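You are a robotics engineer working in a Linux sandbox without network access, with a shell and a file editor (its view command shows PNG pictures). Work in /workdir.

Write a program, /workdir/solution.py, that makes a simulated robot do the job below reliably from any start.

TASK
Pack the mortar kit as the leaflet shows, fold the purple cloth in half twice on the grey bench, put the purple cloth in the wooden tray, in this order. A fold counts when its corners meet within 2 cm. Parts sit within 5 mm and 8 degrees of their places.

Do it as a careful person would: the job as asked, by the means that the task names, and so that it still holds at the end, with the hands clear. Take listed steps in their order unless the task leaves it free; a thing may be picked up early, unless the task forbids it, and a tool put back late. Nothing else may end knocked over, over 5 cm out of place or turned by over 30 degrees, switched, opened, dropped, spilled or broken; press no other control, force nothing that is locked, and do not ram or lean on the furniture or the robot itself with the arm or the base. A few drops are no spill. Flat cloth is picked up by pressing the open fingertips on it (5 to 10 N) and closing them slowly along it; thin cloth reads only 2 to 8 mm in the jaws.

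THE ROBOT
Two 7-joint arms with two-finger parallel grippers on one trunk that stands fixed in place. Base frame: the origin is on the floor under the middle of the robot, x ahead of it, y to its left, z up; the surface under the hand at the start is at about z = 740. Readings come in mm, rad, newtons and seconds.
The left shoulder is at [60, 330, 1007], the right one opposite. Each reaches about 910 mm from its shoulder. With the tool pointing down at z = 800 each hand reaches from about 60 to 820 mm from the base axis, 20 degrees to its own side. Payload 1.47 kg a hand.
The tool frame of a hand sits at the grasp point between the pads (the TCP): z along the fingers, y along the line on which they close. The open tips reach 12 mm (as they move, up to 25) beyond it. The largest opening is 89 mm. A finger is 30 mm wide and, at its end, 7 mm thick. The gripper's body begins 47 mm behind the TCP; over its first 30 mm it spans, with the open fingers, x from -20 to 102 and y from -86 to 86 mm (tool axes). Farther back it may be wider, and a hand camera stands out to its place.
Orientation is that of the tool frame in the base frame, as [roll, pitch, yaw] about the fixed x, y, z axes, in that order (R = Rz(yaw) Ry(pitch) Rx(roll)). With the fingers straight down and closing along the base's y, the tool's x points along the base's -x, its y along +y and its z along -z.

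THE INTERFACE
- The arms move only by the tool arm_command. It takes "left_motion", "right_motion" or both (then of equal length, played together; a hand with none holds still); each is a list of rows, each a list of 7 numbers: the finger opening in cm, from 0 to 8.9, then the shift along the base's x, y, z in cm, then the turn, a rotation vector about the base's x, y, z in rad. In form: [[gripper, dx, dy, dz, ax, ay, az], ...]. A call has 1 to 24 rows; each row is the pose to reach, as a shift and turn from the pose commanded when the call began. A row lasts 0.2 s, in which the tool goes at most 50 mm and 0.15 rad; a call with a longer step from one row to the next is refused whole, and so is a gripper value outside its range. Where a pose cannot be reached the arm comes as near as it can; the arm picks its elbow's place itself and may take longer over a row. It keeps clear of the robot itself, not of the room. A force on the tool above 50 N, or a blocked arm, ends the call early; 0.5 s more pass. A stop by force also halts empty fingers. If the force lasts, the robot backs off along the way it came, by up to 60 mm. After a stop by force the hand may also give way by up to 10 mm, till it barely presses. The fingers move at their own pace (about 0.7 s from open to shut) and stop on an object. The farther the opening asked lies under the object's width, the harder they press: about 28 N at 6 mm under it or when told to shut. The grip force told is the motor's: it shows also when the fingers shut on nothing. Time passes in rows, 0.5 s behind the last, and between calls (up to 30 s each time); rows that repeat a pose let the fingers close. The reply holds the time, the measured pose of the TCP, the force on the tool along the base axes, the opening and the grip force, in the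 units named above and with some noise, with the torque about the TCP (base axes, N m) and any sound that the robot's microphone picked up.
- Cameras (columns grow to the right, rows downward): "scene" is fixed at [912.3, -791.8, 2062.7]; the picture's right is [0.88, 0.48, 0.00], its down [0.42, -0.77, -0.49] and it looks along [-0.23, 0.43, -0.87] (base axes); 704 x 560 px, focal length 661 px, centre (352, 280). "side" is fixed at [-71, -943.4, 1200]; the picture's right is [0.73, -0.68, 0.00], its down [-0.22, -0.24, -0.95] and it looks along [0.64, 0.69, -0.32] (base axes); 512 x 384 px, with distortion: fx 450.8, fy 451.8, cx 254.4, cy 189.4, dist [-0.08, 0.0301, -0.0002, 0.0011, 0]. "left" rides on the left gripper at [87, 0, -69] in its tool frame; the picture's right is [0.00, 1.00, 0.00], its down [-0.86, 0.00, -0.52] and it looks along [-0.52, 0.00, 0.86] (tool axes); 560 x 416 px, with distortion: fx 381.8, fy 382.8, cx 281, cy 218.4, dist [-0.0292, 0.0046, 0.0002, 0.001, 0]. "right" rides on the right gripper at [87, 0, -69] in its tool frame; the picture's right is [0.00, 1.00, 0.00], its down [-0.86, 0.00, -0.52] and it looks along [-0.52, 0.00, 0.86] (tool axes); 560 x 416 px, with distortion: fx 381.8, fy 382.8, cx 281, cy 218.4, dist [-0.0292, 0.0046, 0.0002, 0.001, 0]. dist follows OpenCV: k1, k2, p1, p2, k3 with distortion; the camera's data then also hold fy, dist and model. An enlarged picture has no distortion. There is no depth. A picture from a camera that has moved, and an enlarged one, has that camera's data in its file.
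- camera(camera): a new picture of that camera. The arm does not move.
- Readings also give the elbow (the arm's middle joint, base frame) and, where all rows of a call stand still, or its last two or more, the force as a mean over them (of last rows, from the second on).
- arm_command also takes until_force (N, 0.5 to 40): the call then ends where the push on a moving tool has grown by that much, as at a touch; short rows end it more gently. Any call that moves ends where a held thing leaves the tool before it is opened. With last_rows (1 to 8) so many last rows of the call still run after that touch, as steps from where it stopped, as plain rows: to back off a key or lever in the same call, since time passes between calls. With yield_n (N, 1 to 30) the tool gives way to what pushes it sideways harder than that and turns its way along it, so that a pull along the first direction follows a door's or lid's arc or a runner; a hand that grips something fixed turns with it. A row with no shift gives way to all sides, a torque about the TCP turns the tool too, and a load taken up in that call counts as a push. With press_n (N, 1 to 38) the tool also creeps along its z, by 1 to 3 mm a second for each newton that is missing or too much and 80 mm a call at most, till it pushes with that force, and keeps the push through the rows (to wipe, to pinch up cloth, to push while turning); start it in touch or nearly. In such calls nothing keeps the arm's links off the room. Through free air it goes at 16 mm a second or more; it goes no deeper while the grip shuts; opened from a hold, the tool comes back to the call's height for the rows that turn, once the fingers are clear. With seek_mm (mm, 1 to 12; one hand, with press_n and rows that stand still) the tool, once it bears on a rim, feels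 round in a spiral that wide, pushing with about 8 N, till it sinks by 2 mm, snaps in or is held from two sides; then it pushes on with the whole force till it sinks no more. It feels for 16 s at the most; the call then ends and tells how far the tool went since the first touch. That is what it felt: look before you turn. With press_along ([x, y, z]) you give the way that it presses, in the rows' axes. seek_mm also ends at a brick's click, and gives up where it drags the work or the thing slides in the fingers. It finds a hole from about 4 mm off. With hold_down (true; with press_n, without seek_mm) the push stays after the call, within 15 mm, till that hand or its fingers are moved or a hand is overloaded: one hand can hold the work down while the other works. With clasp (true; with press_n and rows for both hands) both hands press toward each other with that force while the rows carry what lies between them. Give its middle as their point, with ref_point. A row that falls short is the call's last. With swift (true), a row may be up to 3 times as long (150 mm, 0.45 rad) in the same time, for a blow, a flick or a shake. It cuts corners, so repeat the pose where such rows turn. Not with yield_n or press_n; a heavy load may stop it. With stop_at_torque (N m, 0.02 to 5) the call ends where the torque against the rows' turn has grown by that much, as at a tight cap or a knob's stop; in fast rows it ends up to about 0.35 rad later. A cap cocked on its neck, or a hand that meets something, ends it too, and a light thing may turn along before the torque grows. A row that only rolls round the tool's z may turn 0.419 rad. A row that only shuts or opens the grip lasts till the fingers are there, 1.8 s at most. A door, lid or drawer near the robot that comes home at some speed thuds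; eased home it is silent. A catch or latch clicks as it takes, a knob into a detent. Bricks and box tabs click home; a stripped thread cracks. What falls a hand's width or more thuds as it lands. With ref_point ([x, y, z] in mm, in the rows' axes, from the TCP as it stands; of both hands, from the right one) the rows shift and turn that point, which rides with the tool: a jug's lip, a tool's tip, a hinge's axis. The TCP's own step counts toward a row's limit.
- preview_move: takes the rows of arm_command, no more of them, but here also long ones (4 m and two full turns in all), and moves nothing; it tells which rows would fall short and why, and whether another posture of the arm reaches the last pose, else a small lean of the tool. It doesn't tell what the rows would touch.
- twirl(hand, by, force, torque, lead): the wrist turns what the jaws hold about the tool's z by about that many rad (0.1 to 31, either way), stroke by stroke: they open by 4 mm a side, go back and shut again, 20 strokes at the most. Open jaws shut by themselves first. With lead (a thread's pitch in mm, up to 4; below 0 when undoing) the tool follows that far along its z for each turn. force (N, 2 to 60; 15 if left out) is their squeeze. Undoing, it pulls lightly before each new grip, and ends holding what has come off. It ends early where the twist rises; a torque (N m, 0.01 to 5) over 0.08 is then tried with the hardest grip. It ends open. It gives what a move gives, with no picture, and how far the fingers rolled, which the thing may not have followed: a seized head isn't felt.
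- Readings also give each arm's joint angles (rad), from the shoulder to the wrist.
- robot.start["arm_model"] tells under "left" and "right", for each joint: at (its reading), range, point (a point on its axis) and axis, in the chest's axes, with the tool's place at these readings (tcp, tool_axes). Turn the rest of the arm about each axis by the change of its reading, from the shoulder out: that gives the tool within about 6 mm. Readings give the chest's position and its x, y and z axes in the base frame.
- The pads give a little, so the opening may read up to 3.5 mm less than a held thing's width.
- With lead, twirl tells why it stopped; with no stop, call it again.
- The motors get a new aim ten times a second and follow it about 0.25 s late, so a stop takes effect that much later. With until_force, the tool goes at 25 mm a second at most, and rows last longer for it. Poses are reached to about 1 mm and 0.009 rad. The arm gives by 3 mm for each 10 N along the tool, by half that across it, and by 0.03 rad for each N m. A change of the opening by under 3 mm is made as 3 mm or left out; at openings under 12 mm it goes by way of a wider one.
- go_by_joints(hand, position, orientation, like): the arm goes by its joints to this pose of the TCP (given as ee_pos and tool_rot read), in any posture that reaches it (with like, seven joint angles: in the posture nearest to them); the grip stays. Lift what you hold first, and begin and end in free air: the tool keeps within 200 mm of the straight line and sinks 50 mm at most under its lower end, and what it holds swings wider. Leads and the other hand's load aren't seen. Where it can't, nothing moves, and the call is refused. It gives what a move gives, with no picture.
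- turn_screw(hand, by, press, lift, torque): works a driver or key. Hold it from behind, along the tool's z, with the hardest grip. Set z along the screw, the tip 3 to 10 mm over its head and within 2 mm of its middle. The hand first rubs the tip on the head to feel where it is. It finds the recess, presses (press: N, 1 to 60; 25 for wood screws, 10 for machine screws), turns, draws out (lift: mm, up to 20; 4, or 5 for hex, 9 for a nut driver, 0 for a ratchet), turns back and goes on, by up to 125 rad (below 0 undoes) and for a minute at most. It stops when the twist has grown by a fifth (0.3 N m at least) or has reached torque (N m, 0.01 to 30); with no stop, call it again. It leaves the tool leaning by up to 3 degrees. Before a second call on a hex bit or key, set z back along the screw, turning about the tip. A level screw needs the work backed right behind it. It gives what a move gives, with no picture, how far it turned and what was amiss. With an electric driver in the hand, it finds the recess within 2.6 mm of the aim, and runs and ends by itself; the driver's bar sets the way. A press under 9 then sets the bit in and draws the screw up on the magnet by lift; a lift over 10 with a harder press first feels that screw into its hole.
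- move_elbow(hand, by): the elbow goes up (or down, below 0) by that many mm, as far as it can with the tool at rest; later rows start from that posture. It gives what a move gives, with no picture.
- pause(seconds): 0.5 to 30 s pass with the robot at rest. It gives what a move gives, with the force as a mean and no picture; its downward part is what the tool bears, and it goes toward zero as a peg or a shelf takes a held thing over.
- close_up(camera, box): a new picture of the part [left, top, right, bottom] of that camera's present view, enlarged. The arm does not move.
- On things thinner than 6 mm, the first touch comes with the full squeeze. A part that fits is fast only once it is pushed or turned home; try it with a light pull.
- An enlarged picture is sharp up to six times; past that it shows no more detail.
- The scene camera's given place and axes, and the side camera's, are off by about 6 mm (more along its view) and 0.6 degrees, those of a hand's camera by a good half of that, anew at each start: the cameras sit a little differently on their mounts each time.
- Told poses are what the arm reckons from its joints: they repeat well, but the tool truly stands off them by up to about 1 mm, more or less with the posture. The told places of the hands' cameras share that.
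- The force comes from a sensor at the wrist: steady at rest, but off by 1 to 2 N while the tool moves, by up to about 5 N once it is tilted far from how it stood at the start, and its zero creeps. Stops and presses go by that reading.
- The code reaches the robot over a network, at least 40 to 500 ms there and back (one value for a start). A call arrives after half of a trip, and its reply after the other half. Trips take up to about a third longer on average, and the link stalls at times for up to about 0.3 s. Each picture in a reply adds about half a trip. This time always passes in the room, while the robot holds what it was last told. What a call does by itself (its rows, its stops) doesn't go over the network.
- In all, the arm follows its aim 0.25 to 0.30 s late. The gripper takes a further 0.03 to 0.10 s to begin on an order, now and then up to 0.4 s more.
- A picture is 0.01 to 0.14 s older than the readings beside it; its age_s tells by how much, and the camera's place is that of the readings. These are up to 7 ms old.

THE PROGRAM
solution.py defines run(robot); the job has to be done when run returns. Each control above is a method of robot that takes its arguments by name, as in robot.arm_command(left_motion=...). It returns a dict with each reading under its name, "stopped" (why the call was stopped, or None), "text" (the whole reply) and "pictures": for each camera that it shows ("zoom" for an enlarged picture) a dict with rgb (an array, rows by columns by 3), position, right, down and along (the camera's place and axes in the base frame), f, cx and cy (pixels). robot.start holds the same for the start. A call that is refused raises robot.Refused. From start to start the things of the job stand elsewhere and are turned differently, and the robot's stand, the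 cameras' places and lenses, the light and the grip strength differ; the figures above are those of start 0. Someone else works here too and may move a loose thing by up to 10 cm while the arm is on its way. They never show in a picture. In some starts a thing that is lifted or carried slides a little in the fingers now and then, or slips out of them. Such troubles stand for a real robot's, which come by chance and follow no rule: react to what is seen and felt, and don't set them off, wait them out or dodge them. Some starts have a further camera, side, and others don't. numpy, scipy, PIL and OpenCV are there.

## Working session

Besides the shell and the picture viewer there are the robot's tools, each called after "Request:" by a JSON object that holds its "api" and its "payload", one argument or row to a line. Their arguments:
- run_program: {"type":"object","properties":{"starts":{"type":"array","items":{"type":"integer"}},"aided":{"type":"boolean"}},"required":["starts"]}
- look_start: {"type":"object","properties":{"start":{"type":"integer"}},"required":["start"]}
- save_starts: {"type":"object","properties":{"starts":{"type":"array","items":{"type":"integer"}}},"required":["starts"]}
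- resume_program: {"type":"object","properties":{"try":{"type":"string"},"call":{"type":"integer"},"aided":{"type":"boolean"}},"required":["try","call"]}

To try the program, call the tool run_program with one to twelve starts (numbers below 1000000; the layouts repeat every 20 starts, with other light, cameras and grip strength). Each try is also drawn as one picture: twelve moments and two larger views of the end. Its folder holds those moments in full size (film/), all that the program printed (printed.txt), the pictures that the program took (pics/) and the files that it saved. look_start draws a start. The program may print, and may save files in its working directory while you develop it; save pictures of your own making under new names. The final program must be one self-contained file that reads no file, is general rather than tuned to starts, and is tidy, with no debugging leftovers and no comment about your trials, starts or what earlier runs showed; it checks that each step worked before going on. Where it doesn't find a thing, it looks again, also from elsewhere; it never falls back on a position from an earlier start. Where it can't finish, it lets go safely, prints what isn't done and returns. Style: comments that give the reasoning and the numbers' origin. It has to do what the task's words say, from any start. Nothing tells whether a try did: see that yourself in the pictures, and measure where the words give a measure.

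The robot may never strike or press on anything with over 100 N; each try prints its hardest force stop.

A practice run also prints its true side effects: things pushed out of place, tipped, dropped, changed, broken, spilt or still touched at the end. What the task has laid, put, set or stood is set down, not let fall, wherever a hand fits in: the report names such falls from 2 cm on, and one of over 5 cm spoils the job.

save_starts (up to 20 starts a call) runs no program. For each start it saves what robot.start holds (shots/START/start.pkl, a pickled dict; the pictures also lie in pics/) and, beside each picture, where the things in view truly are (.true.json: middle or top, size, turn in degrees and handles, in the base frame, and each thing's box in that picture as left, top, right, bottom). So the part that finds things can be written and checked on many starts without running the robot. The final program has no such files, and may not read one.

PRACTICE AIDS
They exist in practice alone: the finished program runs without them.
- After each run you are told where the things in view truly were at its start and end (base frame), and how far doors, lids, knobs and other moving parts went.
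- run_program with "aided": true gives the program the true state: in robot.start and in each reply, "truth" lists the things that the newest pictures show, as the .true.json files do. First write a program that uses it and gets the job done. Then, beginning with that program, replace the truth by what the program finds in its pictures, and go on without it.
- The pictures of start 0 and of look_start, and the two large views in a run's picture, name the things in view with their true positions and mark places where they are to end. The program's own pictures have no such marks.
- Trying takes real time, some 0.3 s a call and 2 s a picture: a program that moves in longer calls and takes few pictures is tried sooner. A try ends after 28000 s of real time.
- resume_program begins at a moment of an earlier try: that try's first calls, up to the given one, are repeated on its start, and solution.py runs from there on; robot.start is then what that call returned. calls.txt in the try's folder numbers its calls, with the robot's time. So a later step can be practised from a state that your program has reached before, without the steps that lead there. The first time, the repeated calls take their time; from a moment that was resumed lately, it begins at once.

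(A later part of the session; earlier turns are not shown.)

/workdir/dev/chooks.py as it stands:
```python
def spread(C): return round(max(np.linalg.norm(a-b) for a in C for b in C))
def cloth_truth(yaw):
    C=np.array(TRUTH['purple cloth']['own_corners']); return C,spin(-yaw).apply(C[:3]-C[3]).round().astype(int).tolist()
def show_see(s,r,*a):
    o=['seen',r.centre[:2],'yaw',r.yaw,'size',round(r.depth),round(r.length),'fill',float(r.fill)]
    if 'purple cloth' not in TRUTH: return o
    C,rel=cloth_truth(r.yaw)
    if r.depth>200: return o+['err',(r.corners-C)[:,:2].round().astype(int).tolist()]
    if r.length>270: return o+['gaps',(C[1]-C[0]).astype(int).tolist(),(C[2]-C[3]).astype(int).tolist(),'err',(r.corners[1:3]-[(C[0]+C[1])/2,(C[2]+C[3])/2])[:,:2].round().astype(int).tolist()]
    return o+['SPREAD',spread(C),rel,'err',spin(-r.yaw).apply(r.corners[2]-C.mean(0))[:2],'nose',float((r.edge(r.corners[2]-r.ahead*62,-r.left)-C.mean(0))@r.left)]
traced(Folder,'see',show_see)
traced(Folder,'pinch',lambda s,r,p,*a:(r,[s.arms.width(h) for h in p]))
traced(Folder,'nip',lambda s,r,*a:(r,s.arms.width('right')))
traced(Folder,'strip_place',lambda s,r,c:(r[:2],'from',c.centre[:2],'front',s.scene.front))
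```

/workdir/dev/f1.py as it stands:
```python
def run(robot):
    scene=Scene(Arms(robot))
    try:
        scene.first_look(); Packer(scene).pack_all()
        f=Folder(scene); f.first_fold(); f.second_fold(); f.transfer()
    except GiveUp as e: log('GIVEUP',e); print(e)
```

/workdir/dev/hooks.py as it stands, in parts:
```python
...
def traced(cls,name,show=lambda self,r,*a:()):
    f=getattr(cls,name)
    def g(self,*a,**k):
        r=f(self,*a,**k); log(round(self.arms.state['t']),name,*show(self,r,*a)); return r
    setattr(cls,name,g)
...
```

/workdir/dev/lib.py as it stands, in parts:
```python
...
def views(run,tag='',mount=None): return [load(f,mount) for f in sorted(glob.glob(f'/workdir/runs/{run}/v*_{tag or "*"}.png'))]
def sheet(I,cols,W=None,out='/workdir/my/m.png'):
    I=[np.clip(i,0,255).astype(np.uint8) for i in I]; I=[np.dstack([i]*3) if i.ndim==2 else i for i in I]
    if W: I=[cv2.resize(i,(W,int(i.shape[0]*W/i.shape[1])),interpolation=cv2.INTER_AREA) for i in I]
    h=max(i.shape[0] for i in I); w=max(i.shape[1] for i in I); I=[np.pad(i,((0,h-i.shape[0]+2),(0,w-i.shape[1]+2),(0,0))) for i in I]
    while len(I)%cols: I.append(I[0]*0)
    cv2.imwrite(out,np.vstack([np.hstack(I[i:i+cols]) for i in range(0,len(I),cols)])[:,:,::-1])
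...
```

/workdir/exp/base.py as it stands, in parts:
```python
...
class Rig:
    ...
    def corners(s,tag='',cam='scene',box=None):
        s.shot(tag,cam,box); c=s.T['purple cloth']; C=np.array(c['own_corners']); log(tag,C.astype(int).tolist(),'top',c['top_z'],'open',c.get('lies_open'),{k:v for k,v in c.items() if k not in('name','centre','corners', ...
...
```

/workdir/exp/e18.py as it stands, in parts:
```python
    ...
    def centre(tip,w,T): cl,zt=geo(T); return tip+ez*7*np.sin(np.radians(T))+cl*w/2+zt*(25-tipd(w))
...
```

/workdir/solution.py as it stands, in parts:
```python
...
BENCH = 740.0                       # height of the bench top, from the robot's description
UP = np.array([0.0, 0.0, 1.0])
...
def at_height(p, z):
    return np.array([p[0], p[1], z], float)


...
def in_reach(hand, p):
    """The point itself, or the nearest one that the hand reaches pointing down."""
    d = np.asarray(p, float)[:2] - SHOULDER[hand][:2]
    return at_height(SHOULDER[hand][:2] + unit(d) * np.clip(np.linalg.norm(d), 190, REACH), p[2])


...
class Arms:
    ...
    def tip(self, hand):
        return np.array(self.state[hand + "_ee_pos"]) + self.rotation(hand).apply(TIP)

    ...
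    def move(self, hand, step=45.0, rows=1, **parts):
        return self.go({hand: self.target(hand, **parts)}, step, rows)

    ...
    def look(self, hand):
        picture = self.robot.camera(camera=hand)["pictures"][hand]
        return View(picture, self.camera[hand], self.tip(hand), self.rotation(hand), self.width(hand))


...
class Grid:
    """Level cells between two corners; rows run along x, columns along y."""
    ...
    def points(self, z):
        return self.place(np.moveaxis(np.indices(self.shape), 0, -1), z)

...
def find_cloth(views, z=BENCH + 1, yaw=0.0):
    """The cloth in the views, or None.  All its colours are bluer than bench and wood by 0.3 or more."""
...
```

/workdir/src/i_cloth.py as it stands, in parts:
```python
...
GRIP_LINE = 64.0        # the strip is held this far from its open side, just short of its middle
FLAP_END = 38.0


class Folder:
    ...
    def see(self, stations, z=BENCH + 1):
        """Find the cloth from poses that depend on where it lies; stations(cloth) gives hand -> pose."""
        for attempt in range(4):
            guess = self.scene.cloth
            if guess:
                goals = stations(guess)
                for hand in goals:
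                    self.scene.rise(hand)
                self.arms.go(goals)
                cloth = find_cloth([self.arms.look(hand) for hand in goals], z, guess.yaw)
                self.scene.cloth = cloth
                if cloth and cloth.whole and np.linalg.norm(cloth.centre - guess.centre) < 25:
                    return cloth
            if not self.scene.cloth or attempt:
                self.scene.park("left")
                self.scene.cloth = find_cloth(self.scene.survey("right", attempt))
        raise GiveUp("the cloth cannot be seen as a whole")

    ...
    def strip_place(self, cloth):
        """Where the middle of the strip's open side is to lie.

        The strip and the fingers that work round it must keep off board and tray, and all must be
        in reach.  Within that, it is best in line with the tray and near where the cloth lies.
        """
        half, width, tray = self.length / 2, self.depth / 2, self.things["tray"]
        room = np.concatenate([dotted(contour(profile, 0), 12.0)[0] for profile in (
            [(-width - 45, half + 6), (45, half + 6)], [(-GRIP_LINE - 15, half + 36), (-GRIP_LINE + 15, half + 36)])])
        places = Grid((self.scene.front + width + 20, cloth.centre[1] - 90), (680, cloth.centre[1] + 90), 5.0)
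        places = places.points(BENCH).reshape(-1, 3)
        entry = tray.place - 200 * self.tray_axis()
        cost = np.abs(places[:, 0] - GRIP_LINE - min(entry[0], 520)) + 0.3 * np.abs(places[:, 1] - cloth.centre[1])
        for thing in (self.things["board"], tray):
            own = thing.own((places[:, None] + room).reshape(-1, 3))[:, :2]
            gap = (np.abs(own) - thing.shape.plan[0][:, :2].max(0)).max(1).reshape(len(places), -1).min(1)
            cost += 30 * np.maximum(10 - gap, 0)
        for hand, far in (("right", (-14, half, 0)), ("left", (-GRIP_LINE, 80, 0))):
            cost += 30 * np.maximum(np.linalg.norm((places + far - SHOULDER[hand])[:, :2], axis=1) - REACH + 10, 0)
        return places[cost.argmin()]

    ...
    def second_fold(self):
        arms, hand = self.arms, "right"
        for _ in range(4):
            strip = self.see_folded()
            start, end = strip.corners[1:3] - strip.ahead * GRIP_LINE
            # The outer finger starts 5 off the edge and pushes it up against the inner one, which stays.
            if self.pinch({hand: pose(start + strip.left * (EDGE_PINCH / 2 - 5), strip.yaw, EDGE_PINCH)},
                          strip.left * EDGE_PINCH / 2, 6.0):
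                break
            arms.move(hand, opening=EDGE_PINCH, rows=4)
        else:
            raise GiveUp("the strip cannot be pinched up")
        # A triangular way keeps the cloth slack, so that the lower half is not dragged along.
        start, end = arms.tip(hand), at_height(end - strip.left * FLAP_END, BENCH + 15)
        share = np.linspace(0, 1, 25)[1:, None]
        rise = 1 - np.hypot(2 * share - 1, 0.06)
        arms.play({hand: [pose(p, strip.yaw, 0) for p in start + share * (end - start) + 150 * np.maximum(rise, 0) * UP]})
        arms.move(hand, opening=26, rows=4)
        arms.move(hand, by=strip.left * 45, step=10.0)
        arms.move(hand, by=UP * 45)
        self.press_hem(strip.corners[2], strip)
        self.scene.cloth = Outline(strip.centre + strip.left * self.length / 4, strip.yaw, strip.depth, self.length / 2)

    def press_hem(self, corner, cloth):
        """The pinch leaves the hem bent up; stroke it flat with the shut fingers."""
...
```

```bash
cd /workdir; r=$(ls -d runs/* | tail -1); cat $r/log.txt | cut -c1-150; python3 - <<E
exec(open('/workdir/dev/lib.py').read())
V=views('$r'[5:]); sheet([v.raw for v in V[1:7]],3,W=500)
E
```

```text
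STOP 390.2 fell short ('right', [684.0, -77.0, 988.0], [700.0, -69.0, 992.0, 0.0], [0.4, 1.0, -0.0, 0.4, 0.0, 1.7, 0.4])
393 see seen [515.2, -70.0] yaw 0.08 size 142 365 fill 0.92 gaps [1, 5, 2] [3, 5, 2] err [[0, 0], [0, 2]]
   touch [523.4, -238.3, 741.1] True
404 pinch True [7.1]
   pinch  [[-6, -351, 2], [-9, -355, 11], [2, -5, 3], [-1, -10, 1]] mid [-65, -182] top 765.0 spread 350
   arc    [[-4, -53, 11], [-6, -58, 20], [3, 0, 3], [0, -5, 1]] mid [-66, -88] top 785.0 spread 61
   open   [[-1, -38, 27], [-1, -9, 30], [3, 0, 3], [0, -5, 1]] mid [-66, -87] top 781.0 spread 45
   sweep  [[-7, 6, 17], [-2, 6, 7], [3, 0, 3], [0, -5, 1]] mid [-67, -84] top 767.0 spread 21
   p14    [[-7, 7, 16], [-2, 6, 6], [3, 0, 3], [0, -5, 1]] mid [-67, -84] top 767.0 spread 20
   p48    [[-6, 7, 15], [-2, 6, 6], [4, 0, 3], [0, -5, 1]] mid [-67, -84] top 767.0 spread 19
   p82    [[-6, 7, 15], [-1, 6, 6], [4, 0, 3], [1, -5, 1]] mid [-66, -84] top 767.0 spread 20
441 see seen [513.0, 28.0] yaw -1.61 size 145 178 fill 0.92 SPREAD 20 [[-7, 12, 14], [-2, 11, 5], [3, 5, 2]] err [-3.6, 4.9] nose -179.95
```

View /workdir/my/m.png

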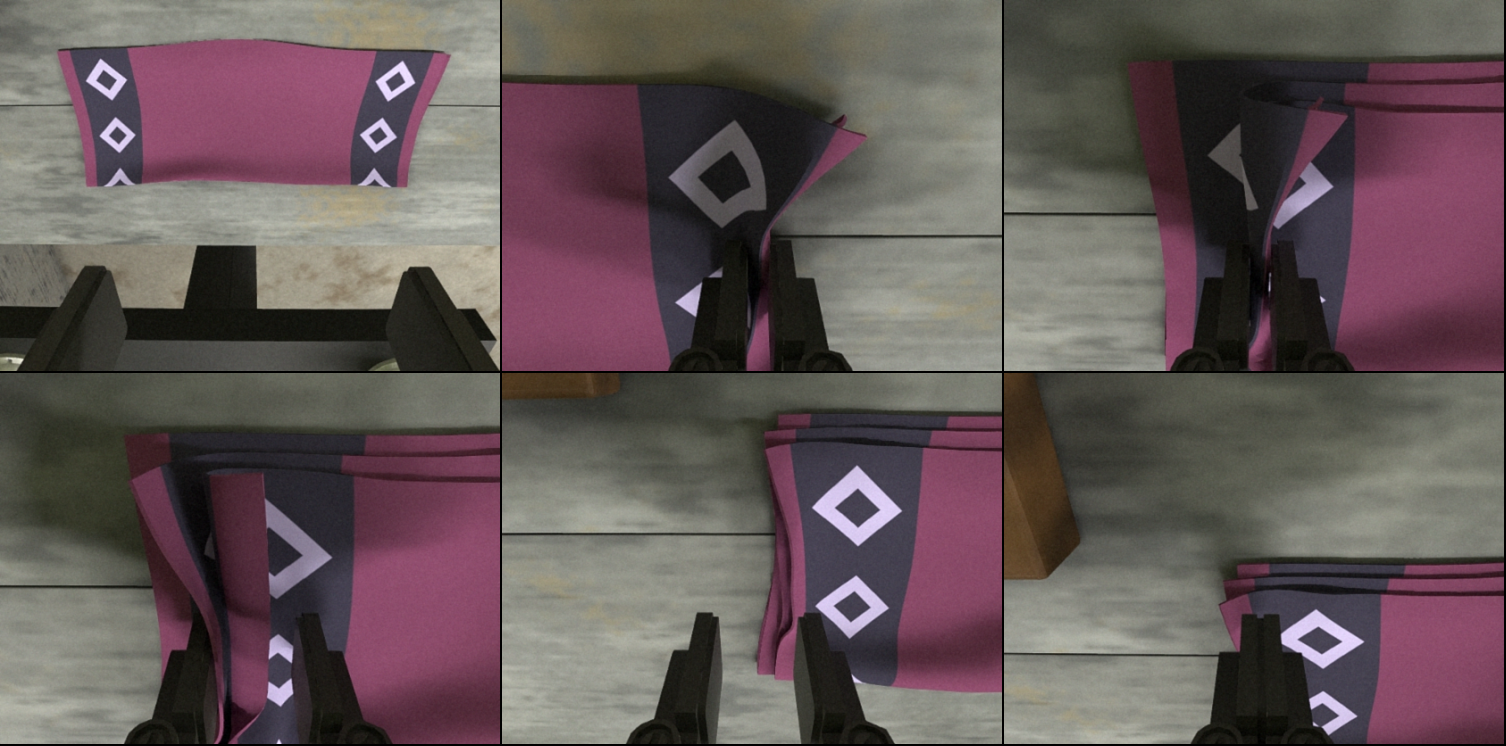

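```bash
cd /workdir
python3 - <<'E'
s=open('/workdir/src/i_cloth.py').read()
s=s.replace("FLAP_END = 38.0\n","""FLAP_END = 41.0         # the pinched hem, which unrolls to lie a few mm beyond the lower corners
NEAREST_STRIP = 480.0   # with the strip's open side nearer than this the wrists meet the trunk
""")
s=s.replace('''        places = Grid((self.scene.front + width + 20, cloth.centre[1] - 90), (680, cloth.centre[1] + 90), 5.0)
        places = places.points(BENCH).reshape(-1, 3)
''','''        nearest = max(self.scene.front + width + 20, NEAREST_STRIP)
        places = Grid((nearest, cloth.centre[1] - 90), (nearest + 200, cloth.centre[1] + 90), 5.0)
        places = places.points(BENCH).reshape(-1, 3)
''')
s=s.replace('''        arms.move(hand, opening=26, rows=4)
        arms.move(hand, by=strip.left * 45, step=10.0)
        arms.move(hand, by=UP * 45)
        self.press_hem(strip.corners[2], strip)
''','''        # The lower corner still shows, and the flap follows it if it has been dragged.
        lower, corner = find_cloth([arms.look(hand)], BENCH + 3, strip.yaw), strip.corners[2]
        if lower:
            found = lower.points[(lower.points @ (strip.ahead + strip.left)).argmax()]
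            self.dbg = found - corner
            if np.linalg.norm(found - corner) < 25:
                corner = found
        arms.move(hand, to=at_height(corner - strip.ahead * (GRIP_LINE - 2) - strip.left * FLAP_END, BENCH + 15), rows=2)
        arms.move(hand, opening=26, rows=4)
        arms.move(hand, by=strip.left * 45, step=10.0)
        arms.move(hand, by=UP * 45)
        self.press_hem(at_height(corner, BENCH + 2), strip)
''')
s=s.replace("start, end = arms.tip(hand), at_height(end - strip.left * FLAP_END, BENCH + 15)","start, end = arms.tip(hand), at_height(end - strip.left * (FLAP_END + 4), BENCH + 18)")
s=s.replace('''            if guess:
                goals = stations(guess)
''','''            if guess:
                goals = {hand: np.r_[in_reach(hand, p[:3]), p[3:]] for hand, p in stations(guess).items()}
''')
open('/workdir/src/i_cloth.py','w').write(s)
open('/workdir/dev/chooks.py','a').write("traced(Folder,'second_fold',lambda s,r:(getattr(s,'dbg',None),))\n")
E
cat src/*.py dev/hooks.py dev/chooks.py dev/f1.py > solution.py; python3 -c "import solution"
```

```text
(no output)
```

Request:
{"api": "run_program", "payload": {
  "starts": [40,41,42,43,44,45,46,47,48,49,50,51],
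  "aided": true
}}

```text
start 40: the program ran to its end; ended at 445 s after 190 calls; force stops 0; side effects: none; picture: runs/037_start40/film.png
truly, at the start (base frame, mm): brass mortar middle [434.0, 241.0, 762.0], turned 142.0 degrees; cup sieve middle [331.0, 285.0, 754.0], turned 136.0 degrees; knobbed cover middle [491.0, 108.0, 754.0], turned -13.0 degrees; brass pestle middle [478.0, 424.0, 751.0], turned -36.0 degrees; small brush middle [374.0, 84.0, 747.0], turned -93.0 degrees; powder scoop middle [374.0, -205.0, 748.0], turned -124.0 degrees; purple cloth middle [616.0, -169.0, 741.0], its own corners [[457.0, -345.0, 741.0], [739.0, -363.0, 741.0], [767.0, 0.0, 741.0], [484.0, 17.0, 741.0]], 100% lying open; grey bench top [670.0, -150.0, 740.0], turned -90.0 degrees; wipe tray top [593.0, -495.0, 745.0], turned -97.0 degrees; kit board middle [637.0, 178.0, 754.0], turned -90.0 degrees; wooden tray middle [593.0, -495.0, 755.0], turned -97.0 degrees
truly, at the end (base frame, mm): brass mortar middle [687.0, 245.0, 774.0], turned 142.0 degrees; cup sieve middle [687.0, 244.0, 797.0], turned 136.0 degrees; knobbed cover middle [687.0, 244.0, 818.0], turned -13.0 degrees; brass pestle middle [690.0, 139.0, 770.0], turned -90.0 degrees; small brush middle [629.0, 169.0, 770.0], turned -90.0 degrees; powder scoop middle [574.0, 159.0, 771.0], turned -90.0 degrees; purple cloth middle [589.0, -496.0, 750.0], its own corners [[665.0, -420.0, 758.0], [661.0, -414.0, 751.0], [662.0, -413.0, 748.0], [660.0, -418.0, 746.0]], 27% lying open; grey bench top [670.0, -150.0, 740.0], turned -90.0 degrees; wipe tray top [593.0, -495.0, 745.0], turned -97.0 degrees; wooden tray middle [593.0, -495.0, 755.0], turned -97.0 degrees

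start 41: the program ran to its end; ended at 413 s after 190 calls; force stops 0; side effects: none; picture: runs/037_start41/film.png
truly, at the start (base frame, mm): brass mortar middle [526.0, 528.0, 762.0], turned -14.0 degrees; cup sieve middle [450.0, 276.0, 754.0], turned 8.0 degrees; knobbed cover middle [378.0, 105.0, 754.0], turned 73.0 degrees; brass pestle middle [371.0, 436.0, 751.0], turned -60.0 degrees; small brush middle [315.0, 214.0, 747.0], turned 116.0 degrees; powder scoop middle [346.0, -62.0, 748.0], turned -166.0 degrees; purple cloth middle [565.0, -69.0, 741.0], its own corners [[407.0, -245.0, 741.0], [689.0, -263.0, 741.0], [717.0, 100.0, 741.0], [434.0, 117.0, 741.0]], 100% lying open; grey bench top [620.0, -50.0, 740.0], turned -90.0 degrees; wipe tray top [612.0, -449.0, 745.0], turned -116.0 degrees; kit board middle [587.0, 278.0, 754.0], turned -90.0 degrees; kit leaflet middle [843.0, 308.0, 873.0], turned -93.0 degrees; wooden tray middle [612.0, -449.0, 755.0], turned -116.0 degrees
truly, at the end (base frame, mm): brass mortar middle [637.0, 344.0, 774.0], turned -14.0 degrees; cup sieve middle [637.0, 344.0, 797.0], turned -67.0 degrees; knobbed cover middle [637.0, 344.0, 818.0], turned 73.0 degrees; brass pestle middle [639.0, 239.0, 770.0], turned -89.0 degrees; small brush middle [578.0, 271.0, 770.0], turned -90.0 degrees; powder scoop middle [525.0, 260.0, 771.0], turned -90.0 degrees; purple cloth middle [608.0, -447.0, 750.0], its own corners [[708.0, -400.0, 757.0], [705.0, -396.0, 752.0], [706.0, -397.0, 748.0], [702.0, -403.0, 746.0]], 28% lying open; grey bench top [620.0, -50.0, 740.0], turned -90.0 degrees; wipe tray top [612.0, -449.0, 745.0], turned -116.0 degrees; wooden tray middle [612.0, -449.0, 755.0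], turned -116.0 degrees; kit board middle [587.0, 278.0, 754.0], turned -90.0 degrees

start 42: the program ran to its end; ended at 460 s after 194 calls; force stops 0; side effects: none; picture: runs/037_start42/film.png
truly, at the start (base frame, mm): brass mortar middle [296.0, 172.0, 762.0], turned 19.0 degrees; cup sieve middle [429.0, 230.0, 754.0], turned 85.0 degrees; knobbed cover middle [347.0, -221.0, 754.0], turned 115.0 degrees; brass pestle middle [515.0, 376.0, 751.0], turned -141.0 degrees; small brush middle [414.0, 101.0, 747.0], turned 119.0 degrees; powder scoop middle [347.0, -5.0, 748.0], turned -15.0 degrees; purple cloth middle [588.0, -151.0, 741.0], its own corners [[432.0, -329.0, 741.0], [714.0, -343.0, 741.0], [738.0, 19.0, 741.0], [455.0, 33.0, 741.0]], 100% lying open; grey bench top [620.0, -150.0, 740.0], turned -90.0 degrees; wipe tray top [535.0, -525.0, 745.0], turned -110.0 degrees; kit board middle [587.0, 178.0, 754.0], turned -90.0 degrees; wooden tray middle [535.0, -525.0, 755.0], turned -110.0 degrees
truly, at the end (base frame, mm): brass mortar middle [637.0, 244.0, 774.0], turned 19.0 degrees; cup sieve middle [636.0, 244.0, 797.0], turned 85.0 degrees; knobbed cover middle [637.0, 244.0, 818.0], turned 115.0 degrees; brass pestle middle [640.0, 139.0, 770.0], turned 90.0 degrees; small brush middle [579.0, 169.0, 770.0], turned -91.0 degrees; powder scoop middle [524.0, 160.0, 771.0], turned -90.0 degrees; purple cloth middle [532.0, -525.0, 750.0], its own corners [[630.0, -472.0, 754.0], [624.0, -464.0, 751.0], [623.0, -464.0, 748.0], [620.0, -471.0, 746.0]], 28% lying open; grey bench top [620.0, -150.0, 740.0], turned -90.0 degrees; wipe tray top [535.0, -525.0, 745.0], turned -110.0 degrees; wooden tray middle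 [535.0, -525.0, 755.0], turned -110.0 degrees; kit board middle [587.0, 178.0, 754.0], turned -90.0 degrees

start 43: the program ran to its end; ended at 438 s after 190 calls; force stops 0; side effects: none; picture: runs/037_start43/film.png
truly, at the start (base frame, mm): brass mortar middle [375.0, 322.0, 762.0], turned 92.0 degrees; cup sieve middle [344.0, 179.0, 754.0], turned 82.0 degrees; knobbed cover middle [440.0, 198.0, 754.0], turned 95.0 degrees; brass pestle middle [414.0, 492.0, 751.0], turned 23.0 degrees; small brush middle [299.0, 288.0, 747.0], turned -96.0 degrees; powder scoop middle [352.0, -54.0, 748.0], turned 166.0 degrees; purple cloth middle [565.0, -69.0, 741.0], its own corners [[407.0, -245.0, 741.0], [689.0, -263.0, 741.0], [717.0, 100.0, 741.0], [434.0, 117.0, 741.0]], 100% lying open; grey bench top [620.0, -50.0, 740.0], turned -90.0 degrees; wipe tray top [592.0, -435.0, 745.0], turned -105.0 degrees; kit board middle [587.0, 278.0, 754.0], turned -90.0 degrees; wooden tray middle [592.0, -435.0, 755.0], turned -105.0 degrees
truly, at the end (base frame, mm): brass mortar middle [638.0, 344.0, 774.0], turned 92.0 degrees; cup sieve middle [638.0, 343.0, 797.0], turned 79.0 degrees; knobbed cover middle [637.0, 344.0, 818.0], turned 95.0 degrees; brass pestle middle [640.0, 241.0, 770.0], turned -90.0 degrees; small brush middle [579.0, 269.0, 770.0], turned -90.0 degrees; powder scoop middle [525.0, 259.0, 771.0], turned -90.0 degrees; purple cloth middle [589.0, -435.0, 750.0], its own corners [[676.0, -362.0, 754.0], [673.0, -363.0, 751.0], [673.0, -365.0, 748.0], [670.0, -373.0, 746.0]], 26% lying open; grey bench top [620.0, -50.0, 740.0], turned -90.0 degrees; wipe tray top [592.0, -435.0, 745.0], turned -105.0 degrees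; wooden tray middle [592.0, -435.0, 755.0], turned -105.0 degrees; kit board middle [587.0, 278.0, 754.0], turned -90.0 degrees

start 44: the program ran to its end; ended at 445 s after 193 calls; force stops 0; side effects: none; picture: runs/037_start44/film.png
truly, at the start (base frame, mm): brass mortar middle [533.0, 458.0, 762.0], turned 109.0 degrees; cup sieve middle [337.0, 235.0, 754.0], turned -91.0 degrees; knobbed cover middle [378.0, 127.0, 754.0], turned -105.0 degrees; brass pestle middle [368.0, 399.0, 751.0], turned 16.0 degrees; small brush middle [279.0, 122.0, 747.0], turned 77.0 degrees; powder scoop middle [337.0, -7.0, 748.0], turned 92.0 degrees; purple cloth middle [531.0, -132.0, 741.0], its own corners [[360.0, -297.0, 741.0], [640.0, -333.0, 741.0], [694.0, 25.0, 741.0], [413.0, 63.0, 741.0]], 100% lying open; grey bench top [570.0, -100.0, 740.0], turned -90.0 degrees; wipe tray top [475.0, -450.0, 745.0], turned -80.0 degrees; kit board middle [537.0, 228.0, 754.0], turned -90.0 degrees; kit leaflet middle [798.0, 249.0, 873.0], turned -86.0 degrees; wooden tray middle [475.0, -450.0, 755.0], turned -80.0 degrees
truly, at the end (base frame, mm): brass mortar middle [586.0, 295.0, 774.0], turned 105.0 degrees; cup sieve middle [587.0, 294.0, 797.0], turned -91.0 degrees; knobbed cover middle [587.0, 295.0, 818.0], turned -102.0 degrees; brass pestle middle [589.0, 188.0, 770.0], turned -90.0 degrees; small brush middle [528.0, 219.0, 770.0], turned -90.0 degrees; powder scoop middle [475.0, 209.0, 771.0], turned -90.0 degrees; purple cloth middle [467.0, -445.0, 750.0], its own corners [[519.0, -354.0, 758.0], [514.0, -352.0, 752.0], [509.0, -337.0, 747.0], [509.0, -342.0, 746.0]], 29% lying open; grey bench top [570.0, -100.0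, 740.0], turned -90.0 degrees; wipe tray top [475.0, -450.0, 745.0], turned -80.0 degrees; wooden tray middle [475.0, -450.0, 755.0], turned -80.0 degrees; kit board middle [537.0, 228.0, 754.0], turned -90.0 degrees

start 45: the program ran to its end; ended at 465 s after 206 calls; force stops 0; side effects: none; picture: runs/037_start45/film.png
truly, at the start (base frame, mm): brass mortar middle [502.0, 554.0, 762.0], turned 138.0 degrees; cup sieve middle [370.0, 390.0, 754.0], turned 82.0 degrees; knobbed cover middle [381.0, 518.0, 754.0], turned -54.0 degrees; brass pestle middle [275.0, 330.0, 751.0], turned -92.0 degrees; small brush middle [412.0, 248.0, 747.0], turned -106.0 degrees; powder scoop middle [337.0, 135.0, 748.0], turned 90.0 degrees; purple cloth middle [591.0, 18.0, 741.0], its own corners [[435.0, -160.0, 741.0], [718.0, -174.0, 741.0], [741.0, 189.0, 741.0], [458.0, 202.0, 741.0]], 100% lying open; grey bench top [620.0, 0.0, 740.0], turned -90.0 degrees; wipe tray top [550.0, -375.0, 745.0], turned -71.0 degrees; kit board middle [587.0, 328.0, 754.0], turned -90.0 degrees; kit leaflet middle [804.0, 410.0, 873.0], turned -85.0 degrees
truly, at the end (base frame, mm): brass mortar middle [637.0, 395.0, 774.0], turned 142.0 degrees; cup sieve middle [637.0, 394.0, 797.0], turned 82.0 degrees; knobbed cover middle [638.0, 395.0, 818.0], turned -54.0 degrees; brass pestle middle [640.0, 288.0, 770.0], turned 90.0 degrees; small brush middle [578.0, 319.0, 770.0], turned -90.0 degrees; powder scoop middle [526.0, 308.0, 771.0], turned -91.0 degrees; purple cloth middle [547.0, -377.0, 750.0], its own corners [[585.0, -276.0, 757.0], [582.0, -274.0, 752.0], [583.0, -272.0, 748.0], [583.0, -278.0, 746.0]], 27% lying open; grey bench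 top [620.0, 0.0, 740.0], turned -90.0 degrees; wipe tray top [550.0, -375.0, 745.0], turned -71.0 degrees; wooden tray middle [550.0, -375.0, 755.0], turned -71.0 degrees; kit board middle [587.0, 328.0, 754.0], turned -90.0 degrees; kit leaflet middle [804.0, 410.0, 873.0], turned -85.0 degrees

start 46: the program ran to its end; ended at 496 s after 204 calls; force stops 0; side effects: none; picture: runs/037_start46/film.png
truly, at the start (base frame, mm): brass mortar middle [443.0, 528.0, 762.0], turned 106.0 degrees; cup sieve middle [362.0, 335.0, 754.0], turned 52.0 degrees; knobbed cover middle [364.0, 215.0, 754.0], turned 81.0 degrees; brass pestle middle [261.0, 411.0, 751.0], turned 87.0 degrees; small brush middle [271.0, 239.0, 747.0], turned -108.0 degrees; powder scoop middle [305.0, 0.0, 748.0], turned 89.0 degrees; purple cloth middle [527.0, -30.0, 741.0], its own corners [[366.0, -204.0, 741.0], [648.0, -226.0, 741.0], [682.0, 136.0, 741.0], [399.0, 158.0, 741.0]], 100% lying open; grey bench top [570.0, 0.0, 740.0], turned -90.0 degrees; wipe tray top [541.0, -392.0, 745.0], turned -88.0 degrees; kit board middle [537.0, 328.0, 754.0], turned -90.0 degrees; wooden tray middle [541.0, -392.0, 755.0], turned -88.0 degrees
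truly, at the end (base frame, mm): brass mortar middle [587.0, 394.0, 774.0], turned 105.0 degrees; cup sieve middle [587.0, 393.0, 797.0], turned 53.0 degrees; knobbed cover middle [586.0, 394.0, 818.0], turned 81.0 degrees; brass pestle middle [590.0, 289.0, 770.0], turned -90.0 degrees; small brush middle [528.0, 320.0, 770.0], turned -90.0 degrees; powder scoop middle [475.0, 309.0, 771.0], turned -90.0 degrees; purple cloth middle [547.0, -391.0, 750.0], its own corners [[612.0, -304.0, 756.0], [611.0, -304.0, 752.0], [615.0, -302.0, 748.0], [613.0, -309.0, 746.0]], 27% lying open; grey bench top [570.0, 0.0, 740.0], turned -90.0 degrees; wipe tray top [541.0, -392.0, 745.0], turned -88.0 degrees; wooden tray middle [541.0, -392.0, 755.0], turned -88.0 degrees; kit board middle [537.0, 328.0, 754.0], turned -90.0 degrees

start 47: the program ran to its end; ended at 407 s after 191 calls; force stops 0; side effects: none; picture: runs/037_start47/film.png
truly, at the start (base frame, mm): brass mortar middle [309.0, 228.0, 762.0], turned 92.0 degrees; cup sieve middle [442.0, 260.0, 754.0], turned 84.0 degrees; knobbed cover middle [431.0, 102.0, 754.0], turned -87.0 degrees; brass pestle middle [436.0, 386.0, 751.0], turned 132.0 degrees; small brush middle [330.0, 129.0, 747.0], turned 37.0 degrees; powder scoop middle [330.0, -78.0, 748.0], turned 135.0 degrees; purple cloth middle [565.0, -119.0, 741.0], its own corners [[407.0, -295.0, 741.0], [689.0, -313.0, 741.0], [717.0, 50.0, 741.0], [434.0, 67.0, 741.0]], 100% lying open; grey bench top [620.0, -100.0, 740.0], turned -90.0 degrees; wipe tray top [501.0, -491.0, 745.0], turned -64.0 degrees; kit board middle [587.0, 228.0, 754.0], turned -90.0 degrees; wooden tray middle [501.0, -491.0, 755.0], turned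 -64.0 degrees; kit leaflet middle [836.0, 179.0, 873.0], turned -87.0 degrees
truly, at the end (base frame, mm): brass mortar middle [637.0, 294.0, 774.0], turned 92.0 degrees; cup sieve middle [638.0, 294.0, 797.0], turned 24.0 degrees; knobbed cover middle [637.0, 295.0, 818.0], turned -87.0 degrees; brass pestle middle [640.0, 189.0, 770.0], turned 90.0 degrees; small brush middle [579.0, 219.0, 770.0], turned -90.0 degrees; powder scoop middle [525.0, 209.0, 771.0], turned -90.0 degrees; purple cloth middle [500.0, -493.0, 750.0], its own corners [[523.0, -384.0, 755.0], [518.0, -385.0, 752.0], [519.0, -384.0, 748.0], [520.0, -390.0, 746.0]], 27% lying open; grey bench top [620.0, -100.0, 740.0], turned -90.0 degrees; wipe tray top [501.0, -491.0, 745.0], turned -64.0 degrees; wooden tray middle [501.0, -491.0, 755.0], turned -64.0 degrees; kit board middle [587.0, 228.0, 754.0], turned -90.0 degrees

start 48: the program ran to its end; ended at 472 s after 228 calls; force stops 0; side effects: none; picture: runs/037_start48/film.png
truly, at the start (base frame, mm): brass mortar middle [469.0, 489.0, 762.0], turned 50.0 degrees; cup sieve middle [410.0, 322.0, 754.0], turned 80.0 degrees; knobbed cover middle [425.0, 239.0, 754.0], turned 88.0 degrees; brass pestle middle [389.0, 463.0, 751.0], turned -92.0 degrees; small brush middle [337.0, 242.0, 747.0], turned 85.0 degrees; powder scoop middle [335.0, 117.0, 748.0], turned -145.0 degrees; purple cloth middle [578.0, -1.0, 741.0], its own corners [[412.0, -170.0, 741.0], [693.0, -201.0, 741.0], [738.0, 160.0, 741.0], [456.0, 190.0, 741.0]], 100% lying open; grey bench top [620.0, 0.0, 740.0], turned -90.0 degrees; wipe tray top [612.0, -380.0, 745.0], turned -97.0 degrees; kit board middle [587.0, 328.0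, 754.0], turned -90.0 degrees
truly, at the end (base frame, mm): brass mortar middle [638.0, 394.0, 774.0], turned 56.0 degrees; cup sieve middle [638.0, 393.0, 797.0], turned 80.0 degrees; knobbed cover middle [637.0, 394.0, 818.0], turned 88.0 degrees; brass pestle middle [641.0, 288.0, 770.0], turned 90.0 degrees; small brush middle [578.0, 319.0, 770.0], turned -90.0 degrees; powder scoop middle [525.0, 308.0, 771.0], turned -90.0 degrees; purple cloth middle [614.0, -379.0, 750.0], its own corners [[695.0, -316.0, 757.0], [691.0, -308.0, 753.0], [699.0, -303.0, 748.0], [695.0, -307.0, 746.0]], 28% lying open; grey bench top [620.0, 0.0, 740.0], turned -90.0 degrees; wipe tray top [612.0, -380.0, 745.0], turned -97.0 degrees; wooden tray middle [612.0, -380.0, 755.0], turned -97.0 degrees; kit board middle [587.0, 328.0, 754.0], turned -90.0 degrees

start 49: the program ran to its end; ended at 395 s after 189 calls; force stops 0; side effects: none; picture: runs/037_start49/film.png
truly, at the start (base frame, mm): brass mortar middle [372.0, 303.0, 762.0], turned 136.0 degrees; cup sieve middle [449.0, 218.0, 754.0], turned 92.0 degrees; knobbed cover middle [430.0, 101.0, 754.0], turned 107.0 degrees; brass pestle middle [331.0, 64.0, 751.0], turned -134.0 degrees; small brush middle [325.0, 182.0, 747.0], turned -137.0 degrees; powder scoop middle [343.0, -82.0, 748.0], turned -172.0 degrees; purple cloth middle [566.0, -169.0, 741.0], its own corners [[407.0, -345.0, 741.0], [689.0, -363.0, 741.0], [717.0, 0.0, 741.0], [434.0, 17.0, 741.0]], 100% lying open; grey bench top [620.0, -150.0, 740.0], turned -90.0 degrees; wipe tray top [432.0, -495.0, 745.0], turned -95.0 degrees; kit board middle [587.0, 178.0, 754.0], turned -90.0 degrees; wooden tray middle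 [432.0, -495.0, 755.0], turned -95.0 degrees; kit leaflet middle [829.0, 237.0, 873.0], turned -88.0 degrees
truly, at the end (base frame, mm): brass mortar middle [636.0, 244.0, 774.0], turned 136.0 degrees; cup sieve middle [637.0, 245.0, 797.0], turned 17.0 degrees; knobbed cover middle [636.0, 245.0, 818.0], turned 107.0 degrees; brass pestle middle [640.0, 140.0, 770.0], turned -90.0 degrees; small brush middle [578.0, 170.0, 770.0], turned -91.0 degrees; powder scoop middle [524.0, 160.0, 771.0], turned -90.0 degrees; purple cloth middle [426.0, -498.0, 750.0], its own corners [[495.0, -410.0, 756.0], [493.0, -412.0, 751.0], [494.0, -410.0, 748.0], [493.0, -420.0, 746.0]], 27% lying open; grey bench top [620.0, -150.0, 740.0], turned -90.0 degrees; wipe tray top [432.0, -495.0, 745.0], turned -95.0 degrees; wooden tray middle [432.0, -495.0, 755.0], turned -95.0 degrees; kit board middle [587.0, 178.0, 754.0], turned -90.0 degrees

start 50: the program ran to its end; ended at 437 s after 202 calls; force stops 0; side effects: none; picture: runs/037_start50/film.png
truly, at the start (base frame, mm): brass mortar middle [491.0, 503.0, 762.0], turned 29.0 degrees; cup sieve middle [357.0, 312.0, 754.0], turned -93.0 degrees; knobbed cover middle [399.0, 228.0, 754.0], turned 104.0 degrees; brass pestle middle [344.0, 501.0, 751.0], turned -179.0 degrees; small brush middle [277.0, 216.0, 747.0], turned -86.0 degrees; powder scoop middle [311.0, 83.0, 748.0], turned 82.0 degrees; purple cloth middle [524.0, -45.0, 741.0], its own corners [[366.0, -222.0, 741.0], [649.0, -238.0, 741.0], [675.0, 124.0, 741.0], [393.0, 140.0, 741.0]], 100% lying open; grey bench top [570.0, -50.0, 740.0], turned -90.0 degrees; wipe tray top [448.0, -407.0, 745.0], turned -102.0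 degrees; kit board middle [537.0, 278.0, 754.0], turned -90.0 degrees; wooden tray middle [448.0, -407.0, 755.0], turned -102.0 degrees
truly, at the end (base frame, mm): brass mortar middle [587.0, 345.0, 774.0], turned 27.0 degrees; cup sieve middle [587.0, 344.0, 797.0], turned -93.0 degrees; knobbed cover middle [587.0, 344.0, 818.0], turned 104.0 degrees; brass pestle middle [590.0, 239.0, 770.0], turned 90.0 degrees; small brush middle [528.0, 270.0, 770.0], turned -90.0 degrees; powder scoop middle [474.0, 260.0, 771.0], turned -90.0 degrees; purple cloth middle [442.0, -404.0, 750.0], its own corners [[534.0, -338.0, 756.0], [530.0, -334.0, 752.0], [525.0, -334.0, 748.0], [523.0, -340.0, 746.0]], 27% lying open; grey bench top [570.0, -50.0, 740.0], turned -90.0 degrees; wipe tray top [448.0, -407.0, 745.0], turned -102.0 degrees; wooden tray middle [448.0, -407.0, 755.0], turned -102.0 degrees; kit board middle [537.0, 278.0, 754.0], turned -90.0 degrees

start 51: the program ran to its end; ended at 439 s after 189 calls; force stops 0; side effects: none; picture: runs/037_start51/film.png
truly, at the start (base frame, mm): brass mortar middle [505.0, 438.0, 762.0], turned -14.0 degrees; cup sieve middle [451.0, 250.0, 754.0], turned 93.0 degrees; knobbed cover middle [494.0, 169.0, 754.0], turned 78.0 degrees; brass pestle middle [390.0, 366.0, 751.0], turned 113.0 degrees; small brush middle [383.0, 151.0, 747.0], turned -135.0 degrees; powder scoop middle [375.0, -72.0, 748.0], turned -90.0 degrees; purple cloth middle [626.0, -127.0, 741.0], its own corners [[454.0, -291.0, 741.0], [735.0, -329.0, 741.0], [789.0, 30.0, 741.0], [508.0, 68.0, 741.0]], 100% lying open; grey bench top [670.0, -100.0, 740.0], turned -90.0 degrees; wipe tray top [521.0, -460.0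, 745.0], turned -89.0 degrees; kit board middle [637.0, 228.0, 754.0], turned -90.0 degrees; wooden tray middle [521.0, -460.0, 755.0], turned -89.0 degrees; kit leaflet middle [862.0, 276.0, 873.0], turned -84.0 degrees
truly, at the end (base frame, mm): brass mortar middle [687.0, 295.0, 774.0], turned -14.0 degrees; cup sieve middle [687.0, 294.0, 797.0], turned 96.0 degrees; knobbed cover middle [687.0, 295.0, 818.0], turned 78.0 degrees; brass pestle middle [690.0, 190.0, 770.0], turned 90.0 degrees; small brush middle [629.0, 220.0, 770.0], turned -90.0 degrees; powder scoop middle [576.0, 209.0, 771.0], turned -90.0 degrees; purple cloth middle [521.0, -459.0, 750.0], its own corners [[584.0, -365.0, 756.0], [582.0, -368.0, 750.0], [585.0, -370.0, 748.0], [585.0, -378.0, 746.0]], 27% lying open; grey bench top [670.0, -100.0, 740.0], turned -90.0 degrees; wipe tray top [521.0, -460.0, 745.0], turned -89.0 degrees; wooden tray middle [521.0, -460.0, 755.0], turned -89.0 degrees; kit board middle [637.0, 228.0, 754.0], turned -90.0 degrees
```

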